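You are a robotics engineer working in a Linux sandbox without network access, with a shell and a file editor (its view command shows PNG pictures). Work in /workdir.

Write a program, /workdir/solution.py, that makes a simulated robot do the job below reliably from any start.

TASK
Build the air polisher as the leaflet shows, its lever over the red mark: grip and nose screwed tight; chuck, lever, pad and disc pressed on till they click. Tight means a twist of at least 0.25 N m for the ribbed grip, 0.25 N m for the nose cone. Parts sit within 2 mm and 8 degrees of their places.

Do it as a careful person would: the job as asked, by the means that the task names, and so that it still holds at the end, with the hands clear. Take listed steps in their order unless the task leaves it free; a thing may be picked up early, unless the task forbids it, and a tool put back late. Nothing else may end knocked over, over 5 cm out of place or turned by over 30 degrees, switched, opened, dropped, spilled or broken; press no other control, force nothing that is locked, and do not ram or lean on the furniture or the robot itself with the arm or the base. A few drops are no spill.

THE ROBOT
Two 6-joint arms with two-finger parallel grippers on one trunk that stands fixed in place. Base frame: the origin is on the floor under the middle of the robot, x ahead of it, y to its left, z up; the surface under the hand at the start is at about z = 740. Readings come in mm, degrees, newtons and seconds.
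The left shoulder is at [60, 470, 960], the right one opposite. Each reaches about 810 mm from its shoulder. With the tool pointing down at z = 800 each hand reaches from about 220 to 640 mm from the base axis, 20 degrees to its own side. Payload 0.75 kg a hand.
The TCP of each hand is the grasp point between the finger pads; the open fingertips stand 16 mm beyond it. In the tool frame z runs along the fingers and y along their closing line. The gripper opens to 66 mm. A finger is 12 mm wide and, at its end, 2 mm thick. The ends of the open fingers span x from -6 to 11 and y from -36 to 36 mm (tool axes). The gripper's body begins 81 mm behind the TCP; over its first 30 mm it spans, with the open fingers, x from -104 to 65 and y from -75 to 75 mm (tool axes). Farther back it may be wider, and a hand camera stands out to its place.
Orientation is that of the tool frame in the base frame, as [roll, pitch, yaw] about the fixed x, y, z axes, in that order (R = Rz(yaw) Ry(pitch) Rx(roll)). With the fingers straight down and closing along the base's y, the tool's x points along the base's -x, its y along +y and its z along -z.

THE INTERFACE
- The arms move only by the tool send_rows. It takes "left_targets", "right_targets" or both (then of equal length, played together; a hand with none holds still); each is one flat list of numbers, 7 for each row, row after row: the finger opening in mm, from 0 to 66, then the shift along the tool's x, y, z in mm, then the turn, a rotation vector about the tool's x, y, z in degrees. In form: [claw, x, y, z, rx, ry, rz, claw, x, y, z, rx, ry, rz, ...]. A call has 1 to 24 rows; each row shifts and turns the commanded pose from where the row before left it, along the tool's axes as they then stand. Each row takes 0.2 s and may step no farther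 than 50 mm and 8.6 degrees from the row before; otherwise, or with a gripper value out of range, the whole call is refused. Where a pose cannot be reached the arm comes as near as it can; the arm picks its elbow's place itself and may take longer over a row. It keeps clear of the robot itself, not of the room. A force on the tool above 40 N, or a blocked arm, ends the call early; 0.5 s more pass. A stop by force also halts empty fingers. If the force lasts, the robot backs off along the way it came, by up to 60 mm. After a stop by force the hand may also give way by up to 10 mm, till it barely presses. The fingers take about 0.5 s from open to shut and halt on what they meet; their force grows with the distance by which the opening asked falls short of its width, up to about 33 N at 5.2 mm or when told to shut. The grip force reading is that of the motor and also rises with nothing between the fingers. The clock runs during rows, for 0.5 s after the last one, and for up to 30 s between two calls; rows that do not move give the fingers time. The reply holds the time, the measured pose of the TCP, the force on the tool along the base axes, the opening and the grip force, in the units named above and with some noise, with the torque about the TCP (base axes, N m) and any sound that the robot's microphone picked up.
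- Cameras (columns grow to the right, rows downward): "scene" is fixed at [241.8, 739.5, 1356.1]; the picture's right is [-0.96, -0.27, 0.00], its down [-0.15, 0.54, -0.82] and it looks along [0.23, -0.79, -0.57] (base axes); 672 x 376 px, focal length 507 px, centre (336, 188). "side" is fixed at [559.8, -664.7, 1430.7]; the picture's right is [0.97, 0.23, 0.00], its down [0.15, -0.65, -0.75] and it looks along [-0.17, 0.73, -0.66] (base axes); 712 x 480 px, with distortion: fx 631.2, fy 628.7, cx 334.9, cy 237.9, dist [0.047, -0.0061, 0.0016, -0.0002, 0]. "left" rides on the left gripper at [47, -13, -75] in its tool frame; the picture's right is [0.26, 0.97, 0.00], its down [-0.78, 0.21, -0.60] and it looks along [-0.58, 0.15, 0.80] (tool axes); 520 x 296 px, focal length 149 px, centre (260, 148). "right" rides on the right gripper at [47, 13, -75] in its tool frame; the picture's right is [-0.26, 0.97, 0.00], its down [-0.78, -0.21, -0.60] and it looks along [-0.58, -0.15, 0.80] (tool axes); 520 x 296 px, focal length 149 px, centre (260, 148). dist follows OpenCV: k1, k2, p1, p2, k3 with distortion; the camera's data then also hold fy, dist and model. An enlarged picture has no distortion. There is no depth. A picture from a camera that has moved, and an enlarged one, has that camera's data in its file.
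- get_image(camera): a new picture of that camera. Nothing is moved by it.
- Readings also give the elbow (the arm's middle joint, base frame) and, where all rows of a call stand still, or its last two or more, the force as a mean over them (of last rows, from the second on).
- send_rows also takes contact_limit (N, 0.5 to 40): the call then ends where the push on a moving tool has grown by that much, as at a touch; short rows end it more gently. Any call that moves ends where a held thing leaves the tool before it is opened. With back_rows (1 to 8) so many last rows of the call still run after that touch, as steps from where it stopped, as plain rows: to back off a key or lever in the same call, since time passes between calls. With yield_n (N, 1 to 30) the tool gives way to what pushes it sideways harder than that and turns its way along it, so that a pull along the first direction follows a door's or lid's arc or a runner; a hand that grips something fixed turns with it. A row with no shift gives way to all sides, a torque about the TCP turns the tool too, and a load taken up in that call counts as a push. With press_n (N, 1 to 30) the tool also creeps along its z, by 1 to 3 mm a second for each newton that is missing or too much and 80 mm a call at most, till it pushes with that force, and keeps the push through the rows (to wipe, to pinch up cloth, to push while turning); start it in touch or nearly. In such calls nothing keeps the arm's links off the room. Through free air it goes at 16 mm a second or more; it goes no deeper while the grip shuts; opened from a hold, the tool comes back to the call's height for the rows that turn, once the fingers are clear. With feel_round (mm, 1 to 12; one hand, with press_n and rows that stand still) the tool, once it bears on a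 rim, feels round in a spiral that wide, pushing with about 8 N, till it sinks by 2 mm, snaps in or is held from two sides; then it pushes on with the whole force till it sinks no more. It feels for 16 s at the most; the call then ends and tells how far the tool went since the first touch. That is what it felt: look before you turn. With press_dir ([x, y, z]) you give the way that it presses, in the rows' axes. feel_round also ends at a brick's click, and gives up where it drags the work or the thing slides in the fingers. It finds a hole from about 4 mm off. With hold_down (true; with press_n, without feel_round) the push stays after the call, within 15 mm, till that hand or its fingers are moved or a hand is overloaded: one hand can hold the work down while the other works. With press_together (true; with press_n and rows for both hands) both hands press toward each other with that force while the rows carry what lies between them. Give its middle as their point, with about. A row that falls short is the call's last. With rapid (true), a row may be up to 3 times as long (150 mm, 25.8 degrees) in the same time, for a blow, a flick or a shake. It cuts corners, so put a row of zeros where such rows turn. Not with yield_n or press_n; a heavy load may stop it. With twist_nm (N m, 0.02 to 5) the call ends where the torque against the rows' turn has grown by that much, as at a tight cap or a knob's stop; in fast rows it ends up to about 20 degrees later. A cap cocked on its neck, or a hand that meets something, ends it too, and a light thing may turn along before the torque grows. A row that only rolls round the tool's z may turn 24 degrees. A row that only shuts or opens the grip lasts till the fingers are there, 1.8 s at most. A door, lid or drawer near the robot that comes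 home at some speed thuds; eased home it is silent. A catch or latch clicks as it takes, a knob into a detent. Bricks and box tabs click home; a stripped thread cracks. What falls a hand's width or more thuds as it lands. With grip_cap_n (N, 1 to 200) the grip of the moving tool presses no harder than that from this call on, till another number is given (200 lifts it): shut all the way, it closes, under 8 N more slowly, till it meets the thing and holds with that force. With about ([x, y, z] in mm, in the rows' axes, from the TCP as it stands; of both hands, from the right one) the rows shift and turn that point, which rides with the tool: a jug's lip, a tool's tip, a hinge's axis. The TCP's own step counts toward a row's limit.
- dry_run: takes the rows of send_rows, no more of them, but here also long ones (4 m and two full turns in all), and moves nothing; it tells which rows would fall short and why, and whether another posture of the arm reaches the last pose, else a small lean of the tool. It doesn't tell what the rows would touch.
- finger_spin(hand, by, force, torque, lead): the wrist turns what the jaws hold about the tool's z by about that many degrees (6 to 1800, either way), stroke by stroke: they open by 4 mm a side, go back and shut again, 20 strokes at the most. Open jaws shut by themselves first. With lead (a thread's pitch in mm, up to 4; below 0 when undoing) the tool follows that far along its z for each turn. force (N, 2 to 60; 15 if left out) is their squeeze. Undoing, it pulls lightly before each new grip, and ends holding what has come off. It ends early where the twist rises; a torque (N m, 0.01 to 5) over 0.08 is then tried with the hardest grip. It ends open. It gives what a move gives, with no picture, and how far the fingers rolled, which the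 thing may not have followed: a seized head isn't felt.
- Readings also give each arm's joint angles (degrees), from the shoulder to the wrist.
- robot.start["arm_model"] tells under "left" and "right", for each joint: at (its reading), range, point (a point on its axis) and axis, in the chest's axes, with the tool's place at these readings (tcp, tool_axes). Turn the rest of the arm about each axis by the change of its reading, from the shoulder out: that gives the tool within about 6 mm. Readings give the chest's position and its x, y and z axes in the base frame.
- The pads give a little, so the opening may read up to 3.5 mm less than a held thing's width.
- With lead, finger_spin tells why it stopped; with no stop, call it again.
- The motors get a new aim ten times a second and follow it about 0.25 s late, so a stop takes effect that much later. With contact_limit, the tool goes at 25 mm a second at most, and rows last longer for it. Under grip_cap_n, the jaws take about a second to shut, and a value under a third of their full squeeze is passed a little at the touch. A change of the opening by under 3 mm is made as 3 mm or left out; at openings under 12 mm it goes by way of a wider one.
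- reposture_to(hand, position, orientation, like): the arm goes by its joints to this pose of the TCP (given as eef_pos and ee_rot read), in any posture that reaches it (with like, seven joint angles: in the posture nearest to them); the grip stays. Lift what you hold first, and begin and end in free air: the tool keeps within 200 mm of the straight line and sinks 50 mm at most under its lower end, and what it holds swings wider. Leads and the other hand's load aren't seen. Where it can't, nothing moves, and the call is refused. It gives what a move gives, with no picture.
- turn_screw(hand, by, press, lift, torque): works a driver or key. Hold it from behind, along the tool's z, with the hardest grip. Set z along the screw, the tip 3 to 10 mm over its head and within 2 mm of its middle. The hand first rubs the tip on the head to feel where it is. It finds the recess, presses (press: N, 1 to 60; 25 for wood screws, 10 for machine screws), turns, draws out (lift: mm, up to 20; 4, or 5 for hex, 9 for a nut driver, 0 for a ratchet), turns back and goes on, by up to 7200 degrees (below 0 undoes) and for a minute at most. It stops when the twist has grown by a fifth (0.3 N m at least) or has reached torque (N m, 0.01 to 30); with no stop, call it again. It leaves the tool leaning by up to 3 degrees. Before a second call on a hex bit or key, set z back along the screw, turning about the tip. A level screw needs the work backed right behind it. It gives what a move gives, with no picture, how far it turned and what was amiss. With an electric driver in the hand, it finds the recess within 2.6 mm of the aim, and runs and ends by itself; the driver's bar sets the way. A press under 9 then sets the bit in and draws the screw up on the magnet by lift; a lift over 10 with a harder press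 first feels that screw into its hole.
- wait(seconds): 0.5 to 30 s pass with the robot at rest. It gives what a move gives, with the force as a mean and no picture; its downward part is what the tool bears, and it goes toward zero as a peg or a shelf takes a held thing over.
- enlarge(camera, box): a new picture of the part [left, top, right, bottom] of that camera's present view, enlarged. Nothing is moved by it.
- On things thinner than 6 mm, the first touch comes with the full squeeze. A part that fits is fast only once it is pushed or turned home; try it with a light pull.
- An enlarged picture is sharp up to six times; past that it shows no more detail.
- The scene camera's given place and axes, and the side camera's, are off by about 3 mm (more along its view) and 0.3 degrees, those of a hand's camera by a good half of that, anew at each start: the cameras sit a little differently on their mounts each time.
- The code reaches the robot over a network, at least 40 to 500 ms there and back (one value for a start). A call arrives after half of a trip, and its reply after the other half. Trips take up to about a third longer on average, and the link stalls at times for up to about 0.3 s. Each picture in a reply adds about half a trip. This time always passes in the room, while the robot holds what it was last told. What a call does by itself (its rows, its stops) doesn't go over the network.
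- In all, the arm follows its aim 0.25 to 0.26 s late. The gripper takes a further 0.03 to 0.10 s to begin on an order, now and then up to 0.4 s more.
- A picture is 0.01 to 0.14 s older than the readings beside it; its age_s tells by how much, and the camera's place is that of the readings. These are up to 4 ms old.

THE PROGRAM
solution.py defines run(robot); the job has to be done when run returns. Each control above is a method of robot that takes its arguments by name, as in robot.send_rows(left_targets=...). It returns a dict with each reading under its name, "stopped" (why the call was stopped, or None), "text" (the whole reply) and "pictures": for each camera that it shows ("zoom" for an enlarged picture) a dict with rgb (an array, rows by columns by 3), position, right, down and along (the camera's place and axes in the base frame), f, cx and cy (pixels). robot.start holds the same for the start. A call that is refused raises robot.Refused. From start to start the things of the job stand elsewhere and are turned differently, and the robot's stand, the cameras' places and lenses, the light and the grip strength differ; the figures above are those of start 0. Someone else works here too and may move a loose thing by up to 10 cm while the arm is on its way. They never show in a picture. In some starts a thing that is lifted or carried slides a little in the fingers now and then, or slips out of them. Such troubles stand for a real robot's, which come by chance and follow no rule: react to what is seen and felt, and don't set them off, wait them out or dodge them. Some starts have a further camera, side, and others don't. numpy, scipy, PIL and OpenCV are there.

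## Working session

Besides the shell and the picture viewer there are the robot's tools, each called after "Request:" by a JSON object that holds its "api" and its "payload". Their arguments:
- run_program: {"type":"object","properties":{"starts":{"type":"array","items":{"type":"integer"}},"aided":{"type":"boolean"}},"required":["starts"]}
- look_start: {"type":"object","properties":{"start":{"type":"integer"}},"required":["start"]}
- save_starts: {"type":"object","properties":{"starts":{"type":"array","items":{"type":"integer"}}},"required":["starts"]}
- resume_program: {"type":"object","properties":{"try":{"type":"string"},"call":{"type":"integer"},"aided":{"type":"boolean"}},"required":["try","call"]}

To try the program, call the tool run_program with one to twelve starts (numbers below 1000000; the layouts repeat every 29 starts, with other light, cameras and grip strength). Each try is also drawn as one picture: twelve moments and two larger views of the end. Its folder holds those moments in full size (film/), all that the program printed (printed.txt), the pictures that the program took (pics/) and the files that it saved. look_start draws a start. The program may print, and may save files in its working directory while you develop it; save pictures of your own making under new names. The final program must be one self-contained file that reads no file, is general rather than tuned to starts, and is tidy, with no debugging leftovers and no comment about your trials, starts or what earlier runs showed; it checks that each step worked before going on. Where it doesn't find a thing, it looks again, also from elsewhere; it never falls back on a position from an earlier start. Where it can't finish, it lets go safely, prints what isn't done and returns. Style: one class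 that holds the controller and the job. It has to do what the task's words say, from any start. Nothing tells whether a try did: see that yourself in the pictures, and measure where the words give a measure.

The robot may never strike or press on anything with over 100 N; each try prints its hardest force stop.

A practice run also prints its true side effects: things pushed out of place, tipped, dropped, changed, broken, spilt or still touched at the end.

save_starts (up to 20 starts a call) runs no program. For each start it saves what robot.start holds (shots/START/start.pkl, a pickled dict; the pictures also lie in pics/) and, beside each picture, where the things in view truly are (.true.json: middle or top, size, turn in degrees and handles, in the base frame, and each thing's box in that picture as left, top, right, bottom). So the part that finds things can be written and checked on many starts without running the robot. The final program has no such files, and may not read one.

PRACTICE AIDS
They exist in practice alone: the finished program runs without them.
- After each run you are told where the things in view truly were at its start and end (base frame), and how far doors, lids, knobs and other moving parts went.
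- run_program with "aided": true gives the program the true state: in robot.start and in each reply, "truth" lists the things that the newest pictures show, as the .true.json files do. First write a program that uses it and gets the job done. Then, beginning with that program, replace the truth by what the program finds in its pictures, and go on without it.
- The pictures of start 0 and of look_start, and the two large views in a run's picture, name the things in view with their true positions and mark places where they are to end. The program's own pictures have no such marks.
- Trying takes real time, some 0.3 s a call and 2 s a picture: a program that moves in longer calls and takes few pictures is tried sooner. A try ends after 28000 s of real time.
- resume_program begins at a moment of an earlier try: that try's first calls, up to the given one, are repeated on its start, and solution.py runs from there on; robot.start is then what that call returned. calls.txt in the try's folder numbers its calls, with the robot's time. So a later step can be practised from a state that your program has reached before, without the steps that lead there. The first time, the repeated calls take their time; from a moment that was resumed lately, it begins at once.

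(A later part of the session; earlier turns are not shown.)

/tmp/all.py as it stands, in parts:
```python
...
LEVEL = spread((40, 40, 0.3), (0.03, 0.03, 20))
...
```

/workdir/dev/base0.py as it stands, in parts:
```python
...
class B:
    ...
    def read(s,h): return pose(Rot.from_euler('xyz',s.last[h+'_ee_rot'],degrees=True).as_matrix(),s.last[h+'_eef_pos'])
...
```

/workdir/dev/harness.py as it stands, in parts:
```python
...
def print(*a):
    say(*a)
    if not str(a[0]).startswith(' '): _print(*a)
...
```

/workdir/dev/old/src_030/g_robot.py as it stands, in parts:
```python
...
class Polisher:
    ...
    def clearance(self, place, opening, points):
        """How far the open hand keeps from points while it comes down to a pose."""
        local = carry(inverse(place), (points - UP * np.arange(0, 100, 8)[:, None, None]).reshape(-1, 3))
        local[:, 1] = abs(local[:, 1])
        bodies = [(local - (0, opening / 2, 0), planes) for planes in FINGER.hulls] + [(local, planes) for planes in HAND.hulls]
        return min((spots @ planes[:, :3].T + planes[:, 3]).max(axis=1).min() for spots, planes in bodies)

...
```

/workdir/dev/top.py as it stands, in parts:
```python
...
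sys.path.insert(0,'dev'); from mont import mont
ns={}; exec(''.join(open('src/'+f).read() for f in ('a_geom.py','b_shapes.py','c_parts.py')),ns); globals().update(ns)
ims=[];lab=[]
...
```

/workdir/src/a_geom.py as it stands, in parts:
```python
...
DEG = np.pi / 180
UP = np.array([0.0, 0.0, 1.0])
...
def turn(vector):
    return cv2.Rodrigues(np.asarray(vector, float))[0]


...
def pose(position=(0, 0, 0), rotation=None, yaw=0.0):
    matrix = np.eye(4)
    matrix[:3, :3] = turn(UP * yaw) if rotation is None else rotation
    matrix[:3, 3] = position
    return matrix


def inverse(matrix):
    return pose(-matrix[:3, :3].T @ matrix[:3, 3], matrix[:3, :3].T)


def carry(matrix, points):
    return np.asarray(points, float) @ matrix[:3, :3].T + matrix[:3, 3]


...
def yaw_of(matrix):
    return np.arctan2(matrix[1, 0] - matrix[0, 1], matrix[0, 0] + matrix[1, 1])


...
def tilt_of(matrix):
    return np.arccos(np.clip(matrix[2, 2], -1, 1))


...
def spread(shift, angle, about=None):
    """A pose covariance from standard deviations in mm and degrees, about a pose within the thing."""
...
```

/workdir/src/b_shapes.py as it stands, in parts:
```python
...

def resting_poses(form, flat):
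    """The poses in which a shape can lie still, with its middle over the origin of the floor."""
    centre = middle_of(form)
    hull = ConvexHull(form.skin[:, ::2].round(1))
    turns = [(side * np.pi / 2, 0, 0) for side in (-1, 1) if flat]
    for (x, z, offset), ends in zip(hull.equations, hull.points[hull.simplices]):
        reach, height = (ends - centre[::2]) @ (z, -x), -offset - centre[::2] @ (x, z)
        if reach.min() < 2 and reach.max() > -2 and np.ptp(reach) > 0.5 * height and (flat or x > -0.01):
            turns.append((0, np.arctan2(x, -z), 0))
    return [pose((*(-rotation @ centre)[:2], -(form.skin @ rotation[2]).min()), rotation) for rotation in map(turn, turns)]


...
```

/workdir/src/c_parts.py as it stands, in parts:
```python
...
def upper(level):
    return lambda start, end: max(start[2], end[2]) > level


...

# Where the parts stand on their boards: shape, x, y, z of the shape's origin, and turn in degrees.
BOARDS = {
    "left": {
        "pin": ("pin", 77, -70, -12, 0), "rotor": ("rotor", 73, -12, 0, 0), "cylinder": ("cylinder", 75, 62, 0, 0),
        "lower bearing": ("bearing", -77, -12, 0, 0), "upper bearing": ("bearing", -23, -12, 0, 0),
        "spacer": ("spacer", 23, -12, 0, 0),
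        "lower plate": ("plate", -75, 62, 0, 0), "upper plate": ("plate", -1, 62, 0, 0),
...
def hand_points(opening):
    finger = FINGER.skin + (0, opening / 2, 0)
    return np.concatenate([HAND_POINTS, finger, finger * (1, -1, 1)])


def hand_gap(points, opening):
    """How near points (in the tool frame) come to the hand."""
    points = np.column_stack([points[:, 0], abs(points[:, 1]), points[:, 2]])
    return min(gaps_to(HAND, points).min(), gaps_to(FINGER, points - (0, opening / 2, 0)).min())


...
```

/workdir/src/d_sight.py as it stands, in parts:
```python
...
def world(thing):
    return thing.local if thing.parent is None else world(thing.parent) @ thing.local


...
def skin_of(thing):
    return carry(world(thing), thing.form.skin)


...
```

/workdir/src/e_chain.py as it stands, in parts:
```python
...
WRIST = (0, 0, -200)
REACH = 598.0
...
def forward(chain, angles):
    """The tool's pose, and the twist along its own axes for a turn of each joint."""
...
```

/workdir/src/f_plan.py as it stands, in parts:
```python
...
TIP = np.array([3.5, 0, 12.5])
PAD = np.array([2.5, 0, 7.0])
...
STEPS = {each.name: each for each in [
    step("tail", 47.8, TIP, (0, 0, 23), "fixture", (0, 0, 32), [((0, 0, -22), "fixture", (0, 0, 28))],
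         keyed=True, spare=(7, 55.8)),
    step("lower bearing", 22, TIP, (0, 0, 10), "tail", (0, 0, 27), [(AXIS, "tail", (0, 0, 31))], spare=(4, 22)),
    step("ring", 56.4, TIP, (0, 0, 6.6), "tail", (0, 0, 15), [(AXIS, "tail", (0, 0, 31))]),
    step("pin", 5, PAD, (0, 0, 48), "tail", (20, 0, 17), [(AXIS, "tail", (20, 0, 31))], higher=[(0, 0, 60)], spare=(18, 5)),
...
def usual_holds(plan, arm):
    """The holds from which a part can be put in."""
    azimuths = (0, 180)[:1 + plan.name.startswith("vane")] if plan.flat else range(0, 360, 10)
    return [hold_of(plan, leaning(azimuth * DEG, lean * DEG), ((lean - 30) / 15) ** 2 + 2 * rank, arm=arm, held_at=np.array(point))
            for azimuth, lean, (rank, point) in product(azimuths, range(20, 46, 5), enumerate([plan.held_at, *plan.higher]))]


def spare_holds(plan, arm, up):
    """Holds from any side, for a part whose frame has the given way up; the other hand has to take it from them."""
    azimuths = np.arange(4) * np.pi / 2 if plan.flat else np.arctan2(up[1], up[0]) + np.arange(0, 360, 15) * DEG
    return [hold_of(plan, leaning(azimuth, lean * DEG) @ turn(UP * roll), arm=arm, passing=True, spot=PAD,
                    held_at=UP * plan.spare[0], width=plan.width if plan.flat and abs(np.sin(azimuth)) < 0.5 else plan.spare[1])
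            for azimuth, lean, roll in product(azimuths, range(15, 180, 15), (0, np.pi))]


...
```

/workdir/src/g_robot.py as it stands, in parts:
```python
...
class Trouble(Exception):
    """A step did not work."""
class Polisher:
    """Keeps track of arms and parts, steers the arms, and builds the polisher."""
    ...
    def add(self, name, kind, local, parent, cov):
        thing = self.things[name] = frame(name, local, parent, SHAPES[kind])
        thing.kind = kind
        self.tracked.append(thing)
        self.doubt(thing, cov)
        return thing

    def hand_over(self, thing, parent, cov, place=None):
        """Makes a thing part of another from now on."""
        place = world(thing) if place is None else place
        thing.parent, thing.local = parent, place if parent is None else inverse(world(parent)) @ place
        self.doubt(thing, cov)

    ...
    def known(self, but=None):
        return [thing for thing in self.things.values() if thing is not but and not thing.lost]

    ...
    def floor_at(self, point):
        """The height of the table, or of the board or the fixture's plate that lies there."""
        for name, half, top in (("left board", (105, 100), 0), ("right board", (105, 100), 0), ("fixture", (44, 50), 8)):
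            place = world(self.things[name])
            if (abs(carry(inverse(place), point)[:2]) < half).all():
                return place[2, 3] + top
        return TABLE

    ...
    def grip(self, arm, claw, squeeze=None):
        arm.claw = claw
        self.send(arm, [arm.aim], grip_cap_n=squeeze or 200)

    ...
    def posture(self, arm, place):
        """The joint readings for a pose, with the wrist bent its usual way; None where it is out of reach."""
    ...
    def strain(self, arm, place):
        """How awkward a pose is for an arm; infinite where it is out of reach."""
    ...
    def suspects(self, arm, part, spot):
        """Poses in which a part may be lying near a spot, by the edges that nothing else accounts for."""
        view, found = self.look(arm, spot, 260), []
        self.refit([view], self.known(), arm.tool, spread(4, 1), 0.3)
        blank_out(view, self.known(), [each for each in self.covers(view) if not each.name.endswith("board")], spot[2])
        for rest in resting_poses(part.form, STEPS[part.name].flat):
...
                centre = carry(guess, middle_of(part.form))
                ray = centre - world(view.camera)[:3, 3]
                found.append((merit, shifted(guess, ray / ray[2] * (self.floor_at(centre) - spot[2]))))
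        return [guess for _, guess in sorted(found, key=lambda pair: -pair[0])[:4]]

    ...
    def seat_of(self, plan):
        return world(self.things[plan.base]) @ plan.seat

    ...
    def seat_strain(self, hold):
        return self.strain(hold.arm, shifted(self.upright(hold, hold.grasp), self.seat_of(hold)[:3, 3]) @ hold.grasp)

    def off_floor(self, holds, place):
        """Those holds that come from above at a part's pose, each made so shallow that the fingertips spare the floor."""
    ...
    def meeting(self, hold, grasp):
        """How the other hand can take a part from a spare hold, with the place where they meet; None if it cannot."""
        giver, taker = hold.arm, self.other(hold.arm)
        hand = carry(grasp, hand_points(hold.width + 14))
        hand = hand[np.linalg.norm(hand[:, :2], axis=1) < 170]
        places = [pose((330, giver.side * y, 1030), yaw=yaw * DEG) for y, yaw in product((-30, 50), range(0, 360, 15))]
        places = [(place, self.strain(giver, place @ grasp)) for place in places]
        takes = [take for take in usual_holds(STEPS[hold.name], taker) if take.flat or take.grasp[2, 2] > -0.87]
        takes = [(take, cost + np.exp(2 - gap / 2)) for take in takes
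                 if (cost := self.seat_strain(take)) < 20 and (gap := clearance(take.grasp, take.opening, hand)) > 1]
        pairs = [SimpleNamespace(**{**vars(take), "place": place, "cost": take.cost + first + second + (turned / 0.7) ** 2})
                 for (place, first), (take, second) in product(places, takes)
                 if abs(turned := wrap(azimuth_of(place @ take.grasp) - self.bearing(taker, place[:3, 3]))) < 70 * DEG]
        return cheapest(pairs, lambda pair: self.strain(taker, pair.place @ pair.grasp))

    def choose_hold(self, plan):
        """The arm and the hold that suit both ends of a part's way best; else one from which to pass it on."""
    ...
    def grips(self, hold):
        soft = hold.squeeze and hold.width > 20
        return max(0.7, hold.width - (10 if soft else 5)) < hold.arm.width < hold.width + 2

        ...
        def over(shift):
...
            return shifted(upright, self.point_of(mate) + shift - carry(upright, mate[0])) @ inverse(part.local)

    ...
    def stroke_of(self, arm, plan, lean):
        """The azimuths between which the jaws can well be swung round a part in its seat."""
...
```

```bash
        part.parent, part.local = arm.tool, pose(carry(local, hold.held_at) * (1, 0, 1) - axes @ hold.held_at, axes)
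        arm.held, arm.hold = part, hold
        self.doubt(part, self.slide(arm, (1, 0.3, 1), (1, 2.5, 1)))

    def slide(self, arm, shift, angle):
        """A covariance of the held part's pose, along the tool's axes and about the pads."""
        return spread(shift, angle, inverse(arm.held.local) @ pose(arm.hold.spot))

    def see_held(self, arm, views):
        """Fits the held part, which may have slid in the jaws."""
        self.loosen(arm.held, self.slide(arm, (0.2, 0.05, 0.2), (0.15, 0.5, 0.15)))
        if self.refit(views, [arm.held], arm.held, self.slide(arm, (5, 0.3, 5), (1, 8, 1)), 0.42) < SEEN:
            raise Trouble(f"the {arm.held.name} is not to be seen in the jaws")

    def fetch(self, plan):
        hold = self.reach_for(plan)
        arm, mounted = hold.arm, among(self.things[plan.name], self.stack())
        self.close_on(hold)
        self.take_up(hold)
        if not mounted:
            self.steer(arm, hold.spot, carry(world(arm.tool), hold.spot) + UP * 18, free=False)
        return arm

    def pass_on(self, giver):
        """Sets a part upright in the air, for the other hand to take it as it should be held."""
        part, taker = giver.held, self.other(giver)
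        self.park(taker)
        self.see_held(giver, [self.look(giver, middle(part), 40 + size_of(part.form))])
        hold, local = self.meeting(giver.hold, inverse(part.local)), part.local
        if hold is None:
            self.put_down(giver)
            raise Trouble(f"the {part.name} cannot be passed on")
        self.travel(giver, hold.place @ inverse(local))
        self.travel(taker, world(part) @ hold.grasp + 0 if False else self.raised(taker, world(part) @ hold.grasp, top_of(part) + 24),
                    top_of(part) + 24)
        self.loosen(part, self.slide(giver, (1, 0.2, 1), (0.5, 3, 0.5)))
        self.loosen(taker.tool, spread(3, 0.7))
        self.see_held(giver, self.both_look(giver, middle(part), 50 + size_of(part.form)))
        if np.linalg.norm(carry(local, hold.held_at) - carry(part.local, hold.held_at)) > 5:
            raise Trouble(f"the {part.name} has slid in the jaws")
        self.close_on(hold)
        self.rest(giver)
        self.take_up(hold)
        giver.held = None
        self.grip(giver, giver.hold.opening)
        self.glide(giver, world(giver.tool) @ pose((0, 0, -90)), pace=10)
        self.park(giver)
        return taker

    def put_down(self, arm):
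        """Lays the held part on a free spot of the table."""
        part, points = arm.held, np.concatenate([skin_of(thing)[:, :2] for thing in self.known(arm.held)])
        spots = [np.array([x, arm.side * y, TABLE + 100]) for x, y in product(range(260, 520, 20), range(60, 360, 20))]
        spot = max(spots, key=lambda spot: min(60, np.linalg.norm(points - spot[:2], axis=1).min()) - abs(spot[0] - 400) / 20)
        above = pose(spot, leaning(self.bearing(arm, spot), 25 * DEG))
        down = above[:3, 3] + UP * (self.floor_at(spot) + 1.5 - self.underside(arm, above))
        self.travel(arm, pose(down + UP * 10, above[:3, :3]))
        self.lower(arm, np.zeros(3), down)
        self.rest(arm)
        self.hand_over(part, None, LEVEL)
        arm.held, part.form, part.lost = None, SHAPES[part.kind], True
        self.draw_back(arm)

    # ------------------------------------------------------------ putting a part in

    def observe(self, arm, point, span=60):
        """Looks with both hands at the assembly and at the part that one of them holds."""
        views = self.both_look(arm, point, span)
        if 0 < max([self.refit([view], self.stack(), view.camera.parent, spread(4, 1), 0.3) for view in views]) < SEEN:
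            raise Trouble("the assembly is not to be seen")
        if arm.held is not None:
            self.see_held(arm, views)
        return views

    def unsettle(self):
        """Allows for the play of the parts after they have been touched."""
        plays = {"pin": (0.8, 0.8, 0), "tail": (0.15, 0.15, 0.8), "rotor": (0.6, 0.6, 0.8)}
        for thing in self.stack(self.things["fixture"]):
            self.loosen(thing, spread((0.1, 0.1, 0.05), plays.get(thing.kind, (0.15, 0.15, 0.4))))

    def point_of(self, mate):
        return carry(world(self.things[mate[1]]), mate[2])

    def height_over(self, arm, mate):
        return carry(world(arm.held), mate[0]) - self.point_of(mate)

    def is_in(self, arm, mate):
        gap = self.height_over(arm, mate)
        return gap[2] < -1.6 and np.hypot(*gap[:2]) < 2.5 - 0.05 * gap[2]

    def approach(self, arm, plan):
        """Brings the held part upright over its first mate, from over the assembly or from beside it."""
        mate, part = plan.mates[0], arm.held
        clear = max(map(top_of, self.stack())) - self.point_of(mate)[2] if plan.aside is None else 0.0
        aside = self.seat_of(plan)[:3, :3] @ (plan.aside or AXIS)

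        def over(shift):
            upright = self.upright(arm.hold, inverse(part.local))
            return shifted(upright, self.point_of(mate) + shift - carry(upright, mate[0])) @ inverse(part.local)

        self.watch_beside(self.other(arm), self.point_of(mate) + UP * clear / 3, 135, azimuth_of(over(0)))
        self.travel(arm, over(UP * (clear + 22) + aside))
        self.unsettle()
        self.loosen(part, self.slide(arm, (1.5, 0.2, 1.5), (0.5, 3, 0.5)))
        self.observe(arm, self.point_of(mate) + UP * (clear / 2 + 15), 125 + clear / 2)
        for _ in range(3):
            self.glide(arm, over(UP * (clear + 7)), pace=6)
            self.observe(arm, self.point_of(mate) + UP * (clear + 6), 70)
            if np.linalg.norm(twist_between(world(arm.tool), over(0))[3:]) < 1.3 * DEG:
                break

    def enter(self, arm, mate):
        """Aligns the held part over a mate and dips it in; where it lands on the rim, lifts it and tries again."""
        def own():
            return carry(arm.held.local, mate[0])

        if self.height_over(arm, mate)[2] > 12:
            self.lower(arm, own(), self.point_of(mate) + UP * 5, near=2.5)
            self.observe(arm, self.point_of(mate) + UP * 4, 60)
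        for attempt in range(12):
            slant = self.slant(arm, own())
            hole = self.point_of(mate) + heading(2.4 * attempt) * 0.25 * np.sqrt(attempt)
            self.settle(arm, own(), hole + 2.6 * slant, 0.35, 1.2)
            owed = 0.0
            while owed < 4 and not self.is_in(arm, mate):
                self.steer(arm, own(), hole - 3.2 * slant, pace=1.3, free=False)
                owed += 1 if self.height_over(arm, mate)[2] > 0.9 else 2
            if self.is_in(arm, mate):
                self.unsettle()
                self.observe(arm, self.point_of(mate), 60)
                if self.is_in(arm, mate):
                    return
            self.settle(arm, own(), hole + 5 * slant, 3, 2.0, free=False)
            self.unsettle()
            self.observe(arm, self.point_of(mate) + UP * 3, 55)
        raise Trouble(f"the {arm.held.name} does not go onto the {mate[1]}")

    def insert(self, arm, plan):
        if not self.is_in(arm, plan.mates[0]):
            self.approach(arm, plan)
        for mate in plan.mates:
            if not self.is_in(arm, mate):
                self.enter(arm, mate)
        origin = arm.held.local[:3, 3]
        self.lower(arm, origin, self.seat_of(plan)[:3, 3] + UP * plan.let_go)

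    def release(self, arm, plan):
        """Opens the jaws, draws back, and tells whether the part has come to rest in its place."""
        part, seat = arm.held, self.seat_of(plan)
        self.rest(arm)
        left = world(part) @ pose(yaw=np.pi * (part.kind == "vane" and world(part)[:3, 0] @ seat[:3, 0] < 0))
        arm.held, part.form, part.lost = None, SHAPES[part.kind], True
        self.hand_over(part, None, LEVEL, left)
        self.draw_back(arm)
        if np.linalg.norm((left - seat)[:2, 3]) > 8:
            return False
        fallen = pose((*left[:2, 3], seat[2, 3]), yaw=yaw_of(left))
        self.unsettle()
        self.hand_over(part, self.things[plan.base], spread(0.1, 0.1), seat if part.kind == "vane" else fallen)
        part.lost = False
        views = self.both_look(arm, carry(fallen, (0, 0, part.form.skin[:, 2].max() - 10)), 80)
        for view in views:
            self.fit(view, self.stack(part))
        if part.kind == "vane" and self.is_sunk(plan, *views):
            return True
        guesses = [between(fallen, left, share) for share in np.linspace(0, 1, int(max(0, left[2, 3] - seat[2, 3]) / 3) + 1)]
        if self.pick_guess(views, part, guesses, spread((0.6, 0.6, 1.0), (0.8, 0.8, 1.5)), seek=True).score < SEEN:
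            part.lost = True
            self.hand_over(part, None, LEVEL, left)
        return not part.lost and self.is_seated(plan)

    def is_sunk(self, plan, front, side):
        """Whether a vane's red shows in its slot, and not over it."""
        def red(view, x, y, z):
            return colour_at(view, carry(self.seat_of(plan), (x, y, z))) @ (1, -1, 0)

        inside = max(red(front, x, y, 39) for x in (-2, 0, 2) for y in (-0.7, 0.7)) - red(front, 2, 6, 40)
        over = max(red(side, x, 0, 44.5) for x in (-2, 0, 2)) - red(side, 2, 6, 40)
        return inside > 0.07 and over < inside / 2

    def is_seated(self, plan):
        off = inverse(self.seat_of(plan)) @ world(self.things[plan.name])
        proud = 2.0 if plan.pressed and not self.clicked else 0.0
        return (np.hypot(*off[:2, 3]) < plan.within and -1.9 < off[2, 3] < 1.9 + proud and tilt_of(off) < 6 * DEG
                and (not plan.keyed or abs(yaw_of(off)) < 6 * DEG))

    # ------------------------------------------------------------ pressing

    def press(self, arm, point, limit):
        """Pushes straight down with a point of the tool, harder and harder, till something clicks."""
        start, pull = world(arm.tool), np.zeros(3)
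        for force in [*range(6, 25, 6), 28, 31, 34]:
            gap = carry(start, point) - carry(world(arm.tool), point)
            if self.clicked or force > limit or gap[2] > 7 or np.linalg.norm(self.reply[arm.hand + "_wrist_force"]) > 36:
                break
            pull = pull + gap * (0.7, 0.7, 0)
            bend = self.slope(arm, point).T @ UP * -force / STIFFNESS
            angles = self.angles_for(arm, shifted(start, pull - UP * gap[2]))[0]
            self.send(arm, ramp(arm.aim, self.aim_at(arm, angles + bend, np.clip(bend / (0.1 * DEG), -1, 1)), 4.0))
        self.rest(arm)

    def press_on_top(self, arm, plan):
        """Sets the fingertips on a part that stands in its place, and pushes it home."""
        part, (point, claw) = self.things[plan.name], plan.pressed
        axes = leaning(azimuth_of(world(arm.tool)), np.pi - tilt_of(world(arm.tool)))
        self.travel(arm, pose(carry(world(part), point) + UP * 14 - axes @ HEEL, axes))
        self.grip(arm, claw)
        self.observe(arm, carry(world(part), point), 80)
        top = carry(world(part), point)
        self.settle(arm, HEEL, top + 4 * self.slant(arm, HEEL), 0.6, 2.0)
        self.lower(arm, HEEL, top)
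        self.press(arm, HEEL, 40)
        self.draw_back(arm)

    def snap(self, arm, plan):
        """Presses the held part home: in the jaws as far as their friction allows, then from above."""
        part = arm.held
        self.press(arm, part.local[:3, 3], 0 if plan.squeeze else 18)
        seated = self.release(arm, plan)
        for _ in range(3):
            if seated and not self.clicked:
                self.press_on_top(arm, plan)
                self.loosen(part, spread((0.5, 0.5, 1.0), 1.0))
                self.unsettle()
                self.observe(arm, carry(world(part), plan.pressed[0]), 80)
                seated = self.is_seated(plan)
        return self.clicked

    # ------------------------------------------------------------ turning

    def swing(self, arm, centre, angle):
        """Turns the tool about an upright axis."""
        start, count = shifted(world(arm.tool), -centre), int(abs(angle) / (4 * DEG)) + 1
        self.trace(arm, [pose(centre, yaw=angle * (k + 1) / count) @ start for k in range(count)], free=False)

    def stroke_of(self, arm, plan, lean):
        """The azimuths between which the jaws can well be swung round a part in its seat."""
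        centre = carry(self.seat_of(plan), plan.held_at)
        ends = []
        for way in (1, -1):
            azimuth = self.bearing(arm, centre)
            for _ in range(10):
                axes = leaning(azimuth + way * 5 * DEG, lean)
                if self.strain(arm, pose(centre - axes @ plan.spot, axes)) > 3:
                    break
                azimuth += way * 5 * DEG
            ends.append(azimuth)
        return ends

    def wind(self, arm, plan, azimuth, lean, lift, pace, **options):
        """Swings the jaws round a part to an azimuth, lift mm higher than they would hold it in its seat."""
        start, centre = azimuth_of(world(arm.tool)), carry(self.seat_of(plan), plan.held_at + UP * lift)
        turns = [leaning(each, lean) for each in np.linspace(start, azimuth, int(abs(azimuth - start) / pace) + 2)[1:]]
        self.trace(arm, [pose(centre - axes @ plan.spot, axes) for axes in turns], **options)
        return start - azimuth_of(world(arm.tool))

    def twist_on(self, arm, plan):
        """The torque in N m that the hand reads about the axis of the assembly."""
        lever = (world(arm.tool)[:3, 3] - self.seat_of(plan)[:3, 3]) / 1000
        return self.reply[arm.hand + "_moment"][2] + np.cross(lever, self.reply[arm.hand + "_wrist_force"])[2]

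    def lift_of(self, plan):
        return (inverse(self.seat_of(plan)) @ world(self.things[plan.name]))[2, 3]

    def see_lift(self, arm, plan):
        """Looks how high a part stands that is being screwed on; it may have dropped onto its thread."""
        part = self.things[plan.name]
        self.unsettle()
        views = self.both_look(arm, carry(world(part), plan.held_at - UP * 10), 110)
        guesses = [shifted(world(part), -UP * drop) for drop in np.arange(0, max(self.lift_of(plan) - 2, 1), 3)]
        for view in views:
            self.fit(view, self.stack(part if len(guesses) > 1 else None))
        if len(guesses) > 1 and self.pick_guess(views, part, guesses, spread((0.4, 0.4, 1.2), 0.6), seek=True).score < SEEN:
            raise Trouble(f"the {plan.name} is not to be seen")
        return self.lift_of(plan)

    def screw(self, arm, plan):
        """Screws the held part down, stroke by stroke, till the twist has twice grown well past what is asked."""
        part, lean = arm.held, np.clip(np.pi - tilt_of(world(arm.tool)), 25 * DEG, 40 * DEG)
        first, last = self.stroke_of(arm, plan, lean)
        self.watch_beside(self.other(arm), carry(self.seat_of(plan), plan.held_at), 175, last)
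        lift, twists, stalls = self.lift_of(plan), [], 0
        for stroke in range(int(2400 * DEG / max(first - last, 20 * DEG))):
            azimuth, tight = azimuth_of(world(arm.tool)), False
            while azimuth > last and not tight:
                azimuth = max(last, azimuth - max(8 * DEG, (lift - 0.6) * np.pi / PITCH))
                turned = self.wind(arm, plan, azimuth, lean, lift - 1, 5 * DEG, free=False)
                twists.append(self.twist_on(arm, plan))
                tight = twists[-1] > np.median(twists[:6]) + TWIST
                lift = max(0.0, lift - PITCH * turned / (2 * np.pi))
            stalls = stalls + 1 if tight else 0
            self.rest(arm)
            self.grip(arm, OPEN)
            arm.held = None
            self.hand_over(part, self.things[plan.base], spread((0.3, 0.3, 0.6), 0.4), shifted(self.seat_of(plan), UP * lift))
            if stalls < 2:
                self.wind(arm, plan, (first + last) / 2 + 20 * DEG if stalls else first, lean, lift, 7 * DEG)
            if stalls or stroke % 3 == 0 or lift > 5.5:
                lift = self.see_lift(arm, plan)
            if stalls == 2:
                self.draw_back(arm)
                return self.is_seated(plan)
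            self.settle(arm, plan.spot, carry(self.seat_of(plan), plan.held_at + UP * lift), 1.5, 1.5, tries=4)
            self.grip(arm, 0.0)
        raise Trouble(f"the {plan.name} does not get tight")

    def see_rotor(self, arm):
        """Finds how the rotor is turned, from its slots; it is taken to be within an eighth of a turn of what is known."""
        rotor = self.things["rotor"]
        self.unsettle()
        views = self.both_look(arm, carry(world(rotor), (0, 0, 44)), 60)
        for view in views:
            self.fit(view, [thing for thing in self.stack() if not among(rotor, lineage(thing))])
        centre, yaw = self.seat_of(STEPS["rotor"])[:3, 3], yaw_of(world(rotor))
        guesses = [pose(centre, yaw=yaw + angle * DEG) for angle in range(-40, 41, 10)]
        if self.pick_guess(views, rotor, guesses, spread(0.3, (0.7, 0.7, 5))).score < SEEN:
            raise Trouble("the rotor is not to be seen")

    def turn_rotor(self, plan):
        """Turns the rotor by its shaft, with a light grip, till a vane's slot is on the lever's side."""
        rotor, tail, arm = self.things["rotor"], self.things["tail"], self.arms["right"]
        by_shaft = step("rotor", 8, PAD, (0, 0, 76), "tail", (0, 0, 39), [], squeeze=10)
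        if len(self.standing_on(rotor)) == 1:
            for each in self.arms.values():
                self.watch(each, carry(world(rotor), (0, 0, 55)), 110)
            self.see_rotor(arm)
            yaw = yaw_of(rotor.local)
            self.hand_over(rotor, tail, spread(0.2, (0.4, 0.4, 1)), world(rotor) @ pose(yaw=wrap(yaw, np.pi / 2) - yaw))
        for _ in range(7):
            angle, top = wrap(-yaw_of(rotor.local @ plan.seat)), carry(world(rotor), by_shaft.held_at)
            if abs(angle) < (4 if plan.name == "vane 4" else 10) * DEG:
                self.watch(arm, carry(world(rotor), (0, 0, 40)))
                return True
            angle /= np.ceil(abs(angle) / (55 * DEG))
            axes = leaning(self.bearing(arm, top) - angle / 2, 32 * DEG)
            hold = hold_of(by_shaft, world(rotor)[:3, :3].T @ axes, arm=arm)
            self.watch(self.other(arm), carry(world(rotor), (0, 0, 50)), 150)
            arm.claw = hold.opening
            if np.linalg.norm(carry(world(arm.tool), hold.spot) - top) > 10:
                self.travel(arm, shifted(world(rotor) @ hold.grasp, UP * 30))
            self.close_on(hold)
            gripped = azimuth_of(world(arm.tool))
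            self.swing(arm, top, angle)
            self.rest(arm)
            rotor.local = rotor.local @ pose(yaw=azimuth_of(world(arm.tool)) - gripped)
            self.grip(arm, hold.opening)
            self.see_rotor(arm)
        return False

    # ------------------------------------------------------------ the job

    def holder(self):
        return next((arm for arm in self.arms.values() if arm.held is not None), None)

    def mount(self, plan):
        """One go at a part, from wherever an earlier go has left it. Tells whether it is done."""
        arm = self.holder()
        if arm is not None and not self.grips(arm.hold) and self.release(arm, plan) and not (plan.screwed or plan.pressed):
            return True
        arm = self.holder() or self.fetch(plan)
        if arm.hold.passing:
            arm = self.pass_on(arm)
        self.insert(arm, plan)
        return (self.screw if plan.screwed else self.snap if plan.pressed else self.release)(arm, plan)

    def recover(self):
        """After a trouble: eases both arms, and takes empty hands off what they were at."""
        for arm in self.arms.values():
            self.forget_lags(arm)
            self.rest(arm)
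        for arm in self.arms.values():
            if arm.held is None and arm.claw < OPEN:
                self.draw_back(arm)

    def persist(self, name, action):
        """Tries a step till it has worked."""
        troubled, self.clicked = False, False
        for _ in range(8):
            try:
                if troubled:
                    self.recover()
                troubled = False
                if action():
                    return True
            except (Trouble, np.linalg.LinAlgError) as trouble:
                print(f"{name}: {trouble}; trying again")
                troubled = True
        return False

    def stages(self):
        yield "finding the parts", self.survey
        for name, plan in STEPS.items():
            if plan.base == "rotor":
                yield f"turning the slot for {name}", partial(self.turn_rotor, plan)
            yield name, partial(self.mount, plan)

    def withdraw(self):
        """Lays down what is still held and takes both hands clear."""
        if self.holder() is not None:
            self.put_down(self.holder())
        for arm in self.arms.values():
            self.park(arm)
        return True

    def build(self):
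        undone = [name for name, _ in dropwhile(lambda stage: self.persist(*stage), self.stages())]
        if not self.persist("taking the hands clear", self.withdraw):
            undone.append("taking the hands clear")
        print("Not done: " + ", ".join(undone) if undone else "The polisher is built.")


def run(robot):
    Polisher(robot).build()
E
python - <<'E'
p='/workdir/src/g_robot.py'; s=open(p).read()
def rep(a,b):
    global s
    assert a in s,a
    s=s.replace(a,b)
rep('''        self.travel(taker, world(part) @ hold.grasp + 0 if False else self.raised(taker, world(part) @ hold.grasp, top_of(part) + 24),
                    top_of(part) + 24)
''','''        self.travel(taker, self.raised(taker, world(part) @ hold.grasp, top_of(part) + 24), top_of(part) + 24)
''')
rep('''        self.refit([view], self.standing_on(board, part), board, spread((5, 5, 0), (0, 0, 3)), 0.3) < SEEN and self.locate(
            view, board, world(board)[:3, 3], 120)
''','''        if self.refit([view], self.standing_on(board, part), board, spread((5, 5, 0), (0, 0, 3)), 0.3) < SEEN:
            self.locate(view, board, world(board)[:3, 3], 120)
''')
rep("for merit, guess in zip(*scan(view, part, [part], spot, 125, AROUND, 3, rest, merits=True)):","for merit, guess in scan(view, part, [part], spot, 125, AROUND, 3, rest):")
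rep('''        found = self.pick_guess([view], root, scan(view, root, self.standing_on(root), centre, radius, yaws), LEVEL).score >= SEEN
''','''        guesses = [guess for _, guess in scan(view, root, self.standing_on(root), centre, radius, yaws)]
        found = self.pick_guess([view], root, guesses, LEVEL).score >= SEEN
''')
open(p,'w').write(s)
p='/workdir/src/d_sight.py'; s=open(p).read()
rep("found.append(pose(centre + shifts[column], yaw=yaws[row]) @ rest)","found.append((merits[row, column], pose(centre + shifts[column], yaw=yaws[row]) @ rest))")
rep('"""Likely poses of a frame with its things, in a resting pose within a radius of the centre, the best first."""','"""Merits and likely poses of a frame with its things, in a resting pose within a radius of the centre."""')
open(p,'w').write(s)
p='/workdir/src/a_geom.py'; s=open(p).read()
rep("from itertools import product","from functools import partial\nfrom itertools import cycle, dropwhile, product")
open(p,'w').write(s)
E
python --version; cat src/[a-g]_*.py > /tmp/all.py; python -m py_compile /tmp/all.py && python -m pyflakes /tmp/all.py 2>&1 | head; wc -l /tmp/all.py
```

```text
Python 3.13.15
python3.13: No module named pyflakes
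1997 /tmp/all.py
```

```bash
cd /workdir && python - <<'E'
def edit(p,*pairs):
    s=open(p).read()
    for a,b in pairs:
        assert a in s,a
        s=s.replace(a,b)
    open(p,'w').write(s)
edit('src/g_robot.py',
('''        hand = carry(grasp, hand_points(hold.width + 14))
''','''        hand = carry(grasp, np.unique(np.concatenate([hand_points(hold.width), hand_points(hold.opening)]), axis=0))
'''),
('''                 if (cost := self.seat_strain(take)) < 20 and (gap := clearance(take.grasp, take.opening, hand)) > 1]''',
'''                 if (shut := hand_gap(carry(inverse(take.grasp), hand), take.width)) > 1 and (cost := self.seat_strain(take)) < 20
                 and (gap := min(shut, clearance(take.grasp, take.opening, hand))) > 1]'''),
("np.clip(np.pi - tilt_of(world(arm.tool)), 25 * DEG, 40 * DEG)","np.pi - tilt_of(world(arm.tool))"),
('''            self.grip(arm, 0.0)
        raise Trouble(f"the {plan.name} does not get tight")''','''            self.grip(arm, 0.0)
            if not self.grips(arm.hold):
                raise Trouble(f"the {plan.name} is not in the jaws")
        raise Trouble(f"the {plan.name} does not get tight")'''))
edit('src/f_plan.py',
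('''arm=arm, held_at=np.array(point))''','''arm=arm,
                    held_at=np.multiply(point, (np.cos(azimuth * DEG), 1, 1)))'''))
E
cat > dev/off.py <<'E'
import glob,pickle,json,sys,time
exec(''.join(open(f).read() for f in sorted(glob.glob('/workdir/src/[a-g]_*.py'))))
np.set_printoptions(precision=0,suppress=True,linewidth=300)
def layout(s):
    st=pickle.load(open(f'/workdir/shots/{s}/start.pkl','rb'))
    T={}
    for f in glob.glob(f'/workdir/shots/{s}/pics/*.true.json'):
        for t in json.load(open(f))['things']: T[t['name']]=t
    job=Polisher(SimpleNamespace(start=st))
    lv=spread(1,1)
    for hand,(n,k) in dict(left=('rotor','rotor'),right=('nose cone','nose')).items():
        yaw=(T[n]['yaw']+90)*DEG; c=np.array([*T[n]['centre'][:2],756.])-pose(yaw=yaw)[:3,:3]@np.array([*BOARDS[hand][k][1:3],0])
        b=job.add(hand+' board','board',pose(c,yaw=yaw),None,lv)
        for name,(kind,x,y,z,yw) in BOARDS[hand].items(): job.add(name,kind,pose((x,y,z),yaw=yw*DEG),b,lv)
    job.add('fixture','fixture',pose((495.,0,740)),None,lv)
    return job
def seat(job,name):
    plan=STEPS[name]; job.hand_over(job.things[name],job.things[plan.base],spread(1,1),job.seat_of(plan))
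def prep(job,name):
    if 'vane' in name:
        r=job.things['rotor']; job.hand_over(r,r.parent,spread(1,1),pose(world(r)[:3,3],yaw=-yaw_of(STEPS[name].seat)))
E
cat > dev/reach.py <<'E'
exec(open('/workdir/dev/off.py').read())
job=layout(0); rng=np.random.default_rng(0); bad=0; t0=time.time()
for arm in job.arms.values():
    for k in range(150):
        q=np.array([arm.side*rng.uniform(0,70),rng.uniform(0,50),rng.uniform(50,110),rng.uniform(-165,165),rng.uniform(10,115),rng.uniform(-165,165)])*DEG
        P=forward(arm.chain,q)[0]
        if np.linalg.norm(carry(P,WRIST)-arm.shoulder)>REACH: continue
        a=job.posture(arm,P); bad+= a is None or abs(a-q).max()>0.01
print('ik bad',bad,(time.time()-t0)/300, arm.chain.limits.T/DEG)
for s in range(int(sys.argv[1]),20,int(sys.argv[2])):
    job=layout(s); out=[]; t0=time.time()
    for name,plan in STEPS.items():
        prep(job,name)
        try:
            h=job.choose_hold(plan); arm=h.arm; lean=180-tilt_of(h.grasp)/DEG
            o='%s %s%d'%(name,arm.hand[0],round(lean))+(' PASS' if h.passing else '')+(' z%d'%h.held_at[2] if h.held_at[2]!=plan.held_at[2] else '')
            if plan.screwed: a,b=job.stroke_of(arm,plan,lean*DEG); o+=' stroke %d'%round((a-b)/DEG)
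            if h.cost>9 or plan.screwed or name not in BOARDS[arm.hand] or h.passing or ' z' in o: out.append(o+' (%.0f)'%h.cost)
        except Trouble as e: out.append(str(e).upper())
        seat(job,name)
    print(s,round(time.time()-t0),'; '.join(out))
E
export OMP_NUM_THREADS=1; (python dev/reach.py 0 2 > /tmp/r0 2>&1 & python dev/reach.py 1 2 > /tmp/r1 2>&1; wait); cat /tmp/r0 /tmp/r1
```

```text
ik bad 1 0.0021750950813293458 [[-175. -104.    2. -175. -105. -175.]
 [ 175.   70.  178.  175.  126.  175.]]
0 22 grip r25 stroke 90 (1); nose r25 stroke 80 (2)
2 14 grip r30 stroke 100 (1); nose r25 stroke 80 (1)
4 15 grip r30 stroke 100 (1); nose r30 stroke 100 (1)
6 16 grip r30 stroke 100 (1); nose r30 stroke 100 (1); lever r20 z61 (10)
8 18 grip r30 stroke 100 (1); nose r30 stroke 100 (1)
10 17 grip r25 stroke 90 (2); nose r25 stroke 80 (2)
12 20 grip r25 stroke 90 (1); nose r25 stroke 80 (1)
14 22 grip r25 stroke 90 (1); nose r25 stroke 80 (1); lever r20 z61 (10)
16 16 grip r25 stroke 90 (1); nose r25 stroke 80 (1)
18 13 grip r25 stroke 90 (1); nose r25 stroke 80 (1)
ik bad 1 0.0023116111755371095 [[-175. -104.    2. -175. -105. -175.]
 [ 175.   70.  178.  175.  126.  175.]]
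1 20 grip r30 stroke 100 (1); nose r25 stroke 80 (1)
3 15 grip r25 stroke 90 (1); nose r25 stroke 80 (1)
5 19 grip r30 stroke 100 (1); nose r25 stroke 80 (1)
7 19 grip r30 stroke 100 (1); nose r25 stroke 80 (1)
9 21 grip r30 stroke 100 (1); nose r25 stroke 80 (1); lever r25 z61 (8)
11 19 grip r30 stroke 100 (1); nose r25 stroke 80 (1)
13 21 grip r25 stroke 90 (1); nose r25 stroke 80 (2)
15 16 grip r25 stroke 90 (1); nose r25 stroke 80 (2)
17 20 grip r25 stroke 90 (1); nose r25 stroke 80 (1)
19 19 grip r25 stroke 90 (1); nose r25 stroke 80 (2)
```

```bash
cd /workdir && cat > dev/fall.py <<'E'
exec(open('/workdir/dev/off.py').read())
names=sys.argv[1].split(','); rng=np.random.default_rng(1); N=int(sys.argv[2])
for name in names:
    name=name.replace('_',' '); plan=STEPS[name]
    for ri,rest in enumerate(resting_poses(layout(0).things[name].form,plan.flat)):
        out=[]; t0=time.time()
        for k in range(N):
            job=layout(int(rng.integers(20)))
            for n in STEPS:
                prep(job,n)
                if n==name: break
                seat(job,n)
            part=job.things[name]; home=world(part)[:3,3]
            for _ in range(100):
                c=home+rng.uniform(0,0.6)*(np.array([495,0,0])-home)+rng.normal(0,35,3); c[2]=job.floor_at(c)
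                P=pose(c,yaw=rng.uniform(0,6.3))@rest@pose(yaw=0 if plan.flat or name=='tail' and tilt_of(rest)<3 and tilt_of(rest)>0.1 else rng.uniform(0,6.3))
                sk=carry(P,part.form.skin); pts=np.concatenate([skin_of(t) for t in job.known(part)]); pts=pts[pts[:,2]>c[2]+1]
                if np.linalg.norm(sk[::3,None,:2]-pts[None,::2,:2],axis=2).min()>6 and len({job.floor_at(p) for p in sk[::10]})==1: break
            job.hand_over(part,None,LEVEL,P)
            try:
                h=job.choose_hold(plan); o=h.arm.hand[0]+('%.0f'%h.cost if not h.passing else 'P%.0f'%job.meeting(h,h.grasp).cost)
            except Trouble as e: o='X'
            out.append(o)
        print(name,round(tilt_of(rest)/DEG),' '.join(out),'%.0fs'%((time.time()-t0)/N),flush=True)
E
export OMP_NUM_THREADS=1; (timeout 570 python dev/fall.py tail,pin,rotor,cylinder,lower_plate,spacer 5 > /tmp/r0 2>&1 & timeout 570 python dev/fall.py vane_2,lever,chuck,pad,disc,grip,nose 5 > /tmp/r1 2>&1; wait); cat /tmp/r0 /tmp/r1
```

```text
tail 54 r6 r6 r7 r4 r4 0s
tail 180 rP13 rP12 rP14 rP20 lP14 2s
tail 0 r2 r4 r10 r3 r1 2s
pin 90 X X X X lP3 1s
rotor 90 lP3 lP3 X lP2 lP5 2s
rotor 102 lP3 lP3 lP3 lP3 lP3 3s
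cylinder 0 l5 l3 l1 l9 l2 1s
cylinder 90 lP6 lP10 lP12 l10 l11 1s
cylinder 180 lP13 lP12 lP8 lP8 lP15 2s
lower plate 0 l3 l5 l6 l7 l5 1s
lower plate 180 lP16 lP25 lP20 lP17 lP20 1s
spacer 0 l2 l1 l1 l1 l4 1s
spacer 90 l5 l18 lP10 X l3 1s
spacer 180 X X X X X 5s
vane 2 90 X lP5 lP7 X lP5 0s
vane 2 90 lP6 lP5 lP7 lP7 X 0s
vane 2 90 lP6 r25 X lP4 lP7 0s
vane 2 90 lP5 lP4 l27 l6 l23 0s
lever 90 X rP6 X rP6 X 0s
lever 90 X rP13 X rP13 rP16 0s
lever 84 X X X X rP4 0s
lever 100 rP8 X rP7 rP7 rP11 1s
chuck 87 r6 rP10 r6 r10 r5 0s
chuck 0 r1 r2 r2 r1 r3 3s
chuck 180 rP15 rP15 rP15 rP17 rP15 3s
pad 53 r5 r4 r6 r4 r7 0s
pad 180 X X X X X 0s
disc 180 rP15 rP13 rP14 rP15 rP8 3s
disc 0 r2 r1 r3 r1 r2 2s
grip 0 r1 r1 r1 r1 r1 1s
grip 180 rP6 rP10 rP12 rP11 rP10 4s
grip 90 rP3 rP6 r7 X rP4 2s
grip 90 X rP5 rP3 r6 rP3 2s
nose 180 rP11 rP11 rP11 rP13 rP11 4s
nose 0 r1 r2 r1 r1 r1 2s
```

```bash
cd /workdir && cat > dev/ed.py <<'E'
def edit(p,*pairs):
    p='/workdir/src/'+p if '/' not in p else p
    s=open(p).read()
    for a,b in pairs:
        assert s.count(a)==1,(s.count(a),a)
        s=s.replace(a,b)
    open(p,'w').write(s)
E
python - <<'E'
exec(open('/workdir/dev/ed.py').read())
edit('f_plan.py',
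('''turn(UP * roll), arm=arm, passing=True, spot=PAD,''','''turn(UP * roll), 2 * rank, arm=arm, passing=True, spot=spot,'''),
('''            for azimuth, lean, roll in product(azimuths, range(15, 180, 15), (0, np.pi))]''','''            for azimuth, lean, roll, (rank, spot) in product(azimuths, range(15, 180, 15), (0, np.pi), enumerate((PAD, TIP)))]'''))
edit('b_shapes.py',
('''def resting_poses(form, flat):
    """The poses in which a shape can lie still, with its middle over the origin of the floor."""''','''def resting_poses(form, flat, even):
    """The poses in which a shape can lie still, with its middle over the origin of the floor.

    A flat one can lie on its sides too; an even one looks the same when it is turned over.
    """'''),
('''for side in (-1, 1) if flat]''','''for side in (-1, 1)[even:] if flat]'''),
('''        if reach.min() < 2 and reach.max() > -2 and np.ptp(reach) > 0.5 * height and (flat or x > -0.01):
''','''        repeated = (even and z > 0.01) or ((even or not flat) and x < -0.01)
        if reach.min() < 2 and reach.max() > -2 and np.ptp(reach) > 0.5 * height and not repeated:
'''))
edit('c_parts.py',('''# Where the parts stand on their boards''','''EVEN = ("ring", "pin", "bearing", "plate", "cylinder", "vane", "spacer", "grip")

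# Where the parts stand on their boards'''))
edit('g_robot.py',("resting_poses(part.form, STEPS[part.name].flat)","resting_poses(part.form, STEPS[part.name].flat, part.kind in EVEN)"))
edit('/workdir/dev/fall.py',("resting_poses(layout(0).things[name].form,plan.flat)","resting_poses(layout(0).things[name].form,plan.flat,layout(0).things[name].kind in EVEN)"),
("except Trouble as e: o='X'","""except Trouble as e:
                hs=[h for arm in job.arms.values() for h in job.off_floor(spare_holds(plan,arm,P[2,:3]),P)]
                h2=[h for h in hs if hand_gap(carry(inverse(h.grasp), part.form.skin), h.width + 6) > 1]
                h3=[h for h in h2 if job.strain(h.arm,P@h.grasp)<np.inf]
                pts=pts[pts[:,2]>c[2]+2]; g=[clearance(P@h.grasp,h.opening,pts) for h in h3]; g2=[clearance(P@h.grasp,h.width+7,pts) for h in h3]
                o='X(%d %d %d gap %.0f/%.0f at %d,%d)'%(len(hs),len(h2),len(h3),max(g+[-99]),max(g2+[-99]),*c[:2])"""))
E
export OMP_NUM_THREADS=1; (timeout 570 python dev/fall.py pin,rotor,spacer,pad,grip 10 > /tmp/r0 2>&1 & timeout 570 python dev/fall.py vane_2,lever 10 > /tmp/r1 2>&1; wait); cat /tmp/r0 /tmp/r1
```

```text
pin 90 X(52 52 19 gap -3/1 at 453,156) X(52 52 0 gap -99/-99 at 610,22) lP6 lP3 lP6 lP3 X(52 52 0 gap -99/-99 at 601,81) X(52 52 15 gap -3/3 at 489,84) lP5 lP8 3s
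rotor 90 X(168 168 0 gap -99/-99 at 629,145) lP3 lP3 lP3 lP5 lP2 lP3 lP2 lP4 l26 2s
rotor 102 lP6 lP3 lP3 X(168 168 0 gap -99/-99 at 637,145) X(168 168 0 gap -99/-99 at 594,66) lP2 lP3 lP7 lP4 X(168 168 0 gap -99/-99 at 605,45) 2s
spacer 0 l1 l1 l1 l2 l1 l2 l1 l2 l2 l1 1s
spacer 90 lP11 lP13 lP11 l4 l4 l5 lP11 l5 lP11 l6 1s
pad 53 r2 r5 X(240 0 0 gap -99/-99 at 650,-105) r5 r5 X(240 0 0 gap -99/-99 at 498,-86) r8 r2 r5 r4 0s
pad 180 rP13 rP8 rP8 rP13 rP8 rP14 rP14 rP8 rP13 rP13 5s
grip 0 r1 r1 r1 r1 r1 r1 r1 r1 r1 r1 1s
grip 90 rP6 r10 rP8 r9 rP3 r6 rP6 r6 X(168 168 0 gap -99/-99 at 695,-177) r8 1s
grip 90 rP6 rP7 rP4 rP5 r29 r2 r7 rP3 r9 r25 2s
vane 2 90 X(28 28 9 gap -3/1 at 453,80) X(28 28 5 gap -3/-4 at 561,144) lP5 lP5 lP7 lP6 lP5 lP7 lP7 X(28 28 5 gap -3/-2 at 534,100) 0s
vane 2 90 lP3 lP4 lP3 lP6 l14 lP5 lP4 l27 l6 l23 0s
lever 90 X(56 56 12 gap -4/1 at 535,-67) rP6 X(56 56 0 gap -99/-99 at 634,-135) rP6 X(56 56 0 gap -99/-99 at 558,-76) X(56 56 0 gap -99/-99 at 603,-115) rP6 X(56 56 12 gap -4/-2 at 571,-56) rP6 X(56 56 12 gap -9/-9 at 531,-76) 1s
lever 90 X(56 56 0 gap -99/-99 at 554,-30) X(56 56 0 gap -99/-99 at 573,-85) rP11 X(56 56 0 gap -99/-99 at 599,-41) X(56 56 0 gap -99/-99 at 651,-64) X(56 56 0 gap -99/-99 at 584,-91) X(56 56 0 gap -99/-99 at 569,-52) rP13 rP13 rP13 0s
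lever 84 X(44 44 11 gap -3/-3 at 518,-66) rP5 rP4 rP4 rP4 rP3 X(44 44 3 gap -12/-12 at 575,-36) rP7 X(44 44 0 gap -99/-99 at 618,-85) rP5 1s
lever 100 rP8 X(48 48 0 gap -99/-99 at 567,-40) rP13 X(48 48 0 gap -99/-99 at 577,-83) rP7 rP13 rP8 rP8 X(48 48 0 gap -99/-99 at 611,-95) X(48 48 11 gap -3/-1 at 473,-65) 0s
```

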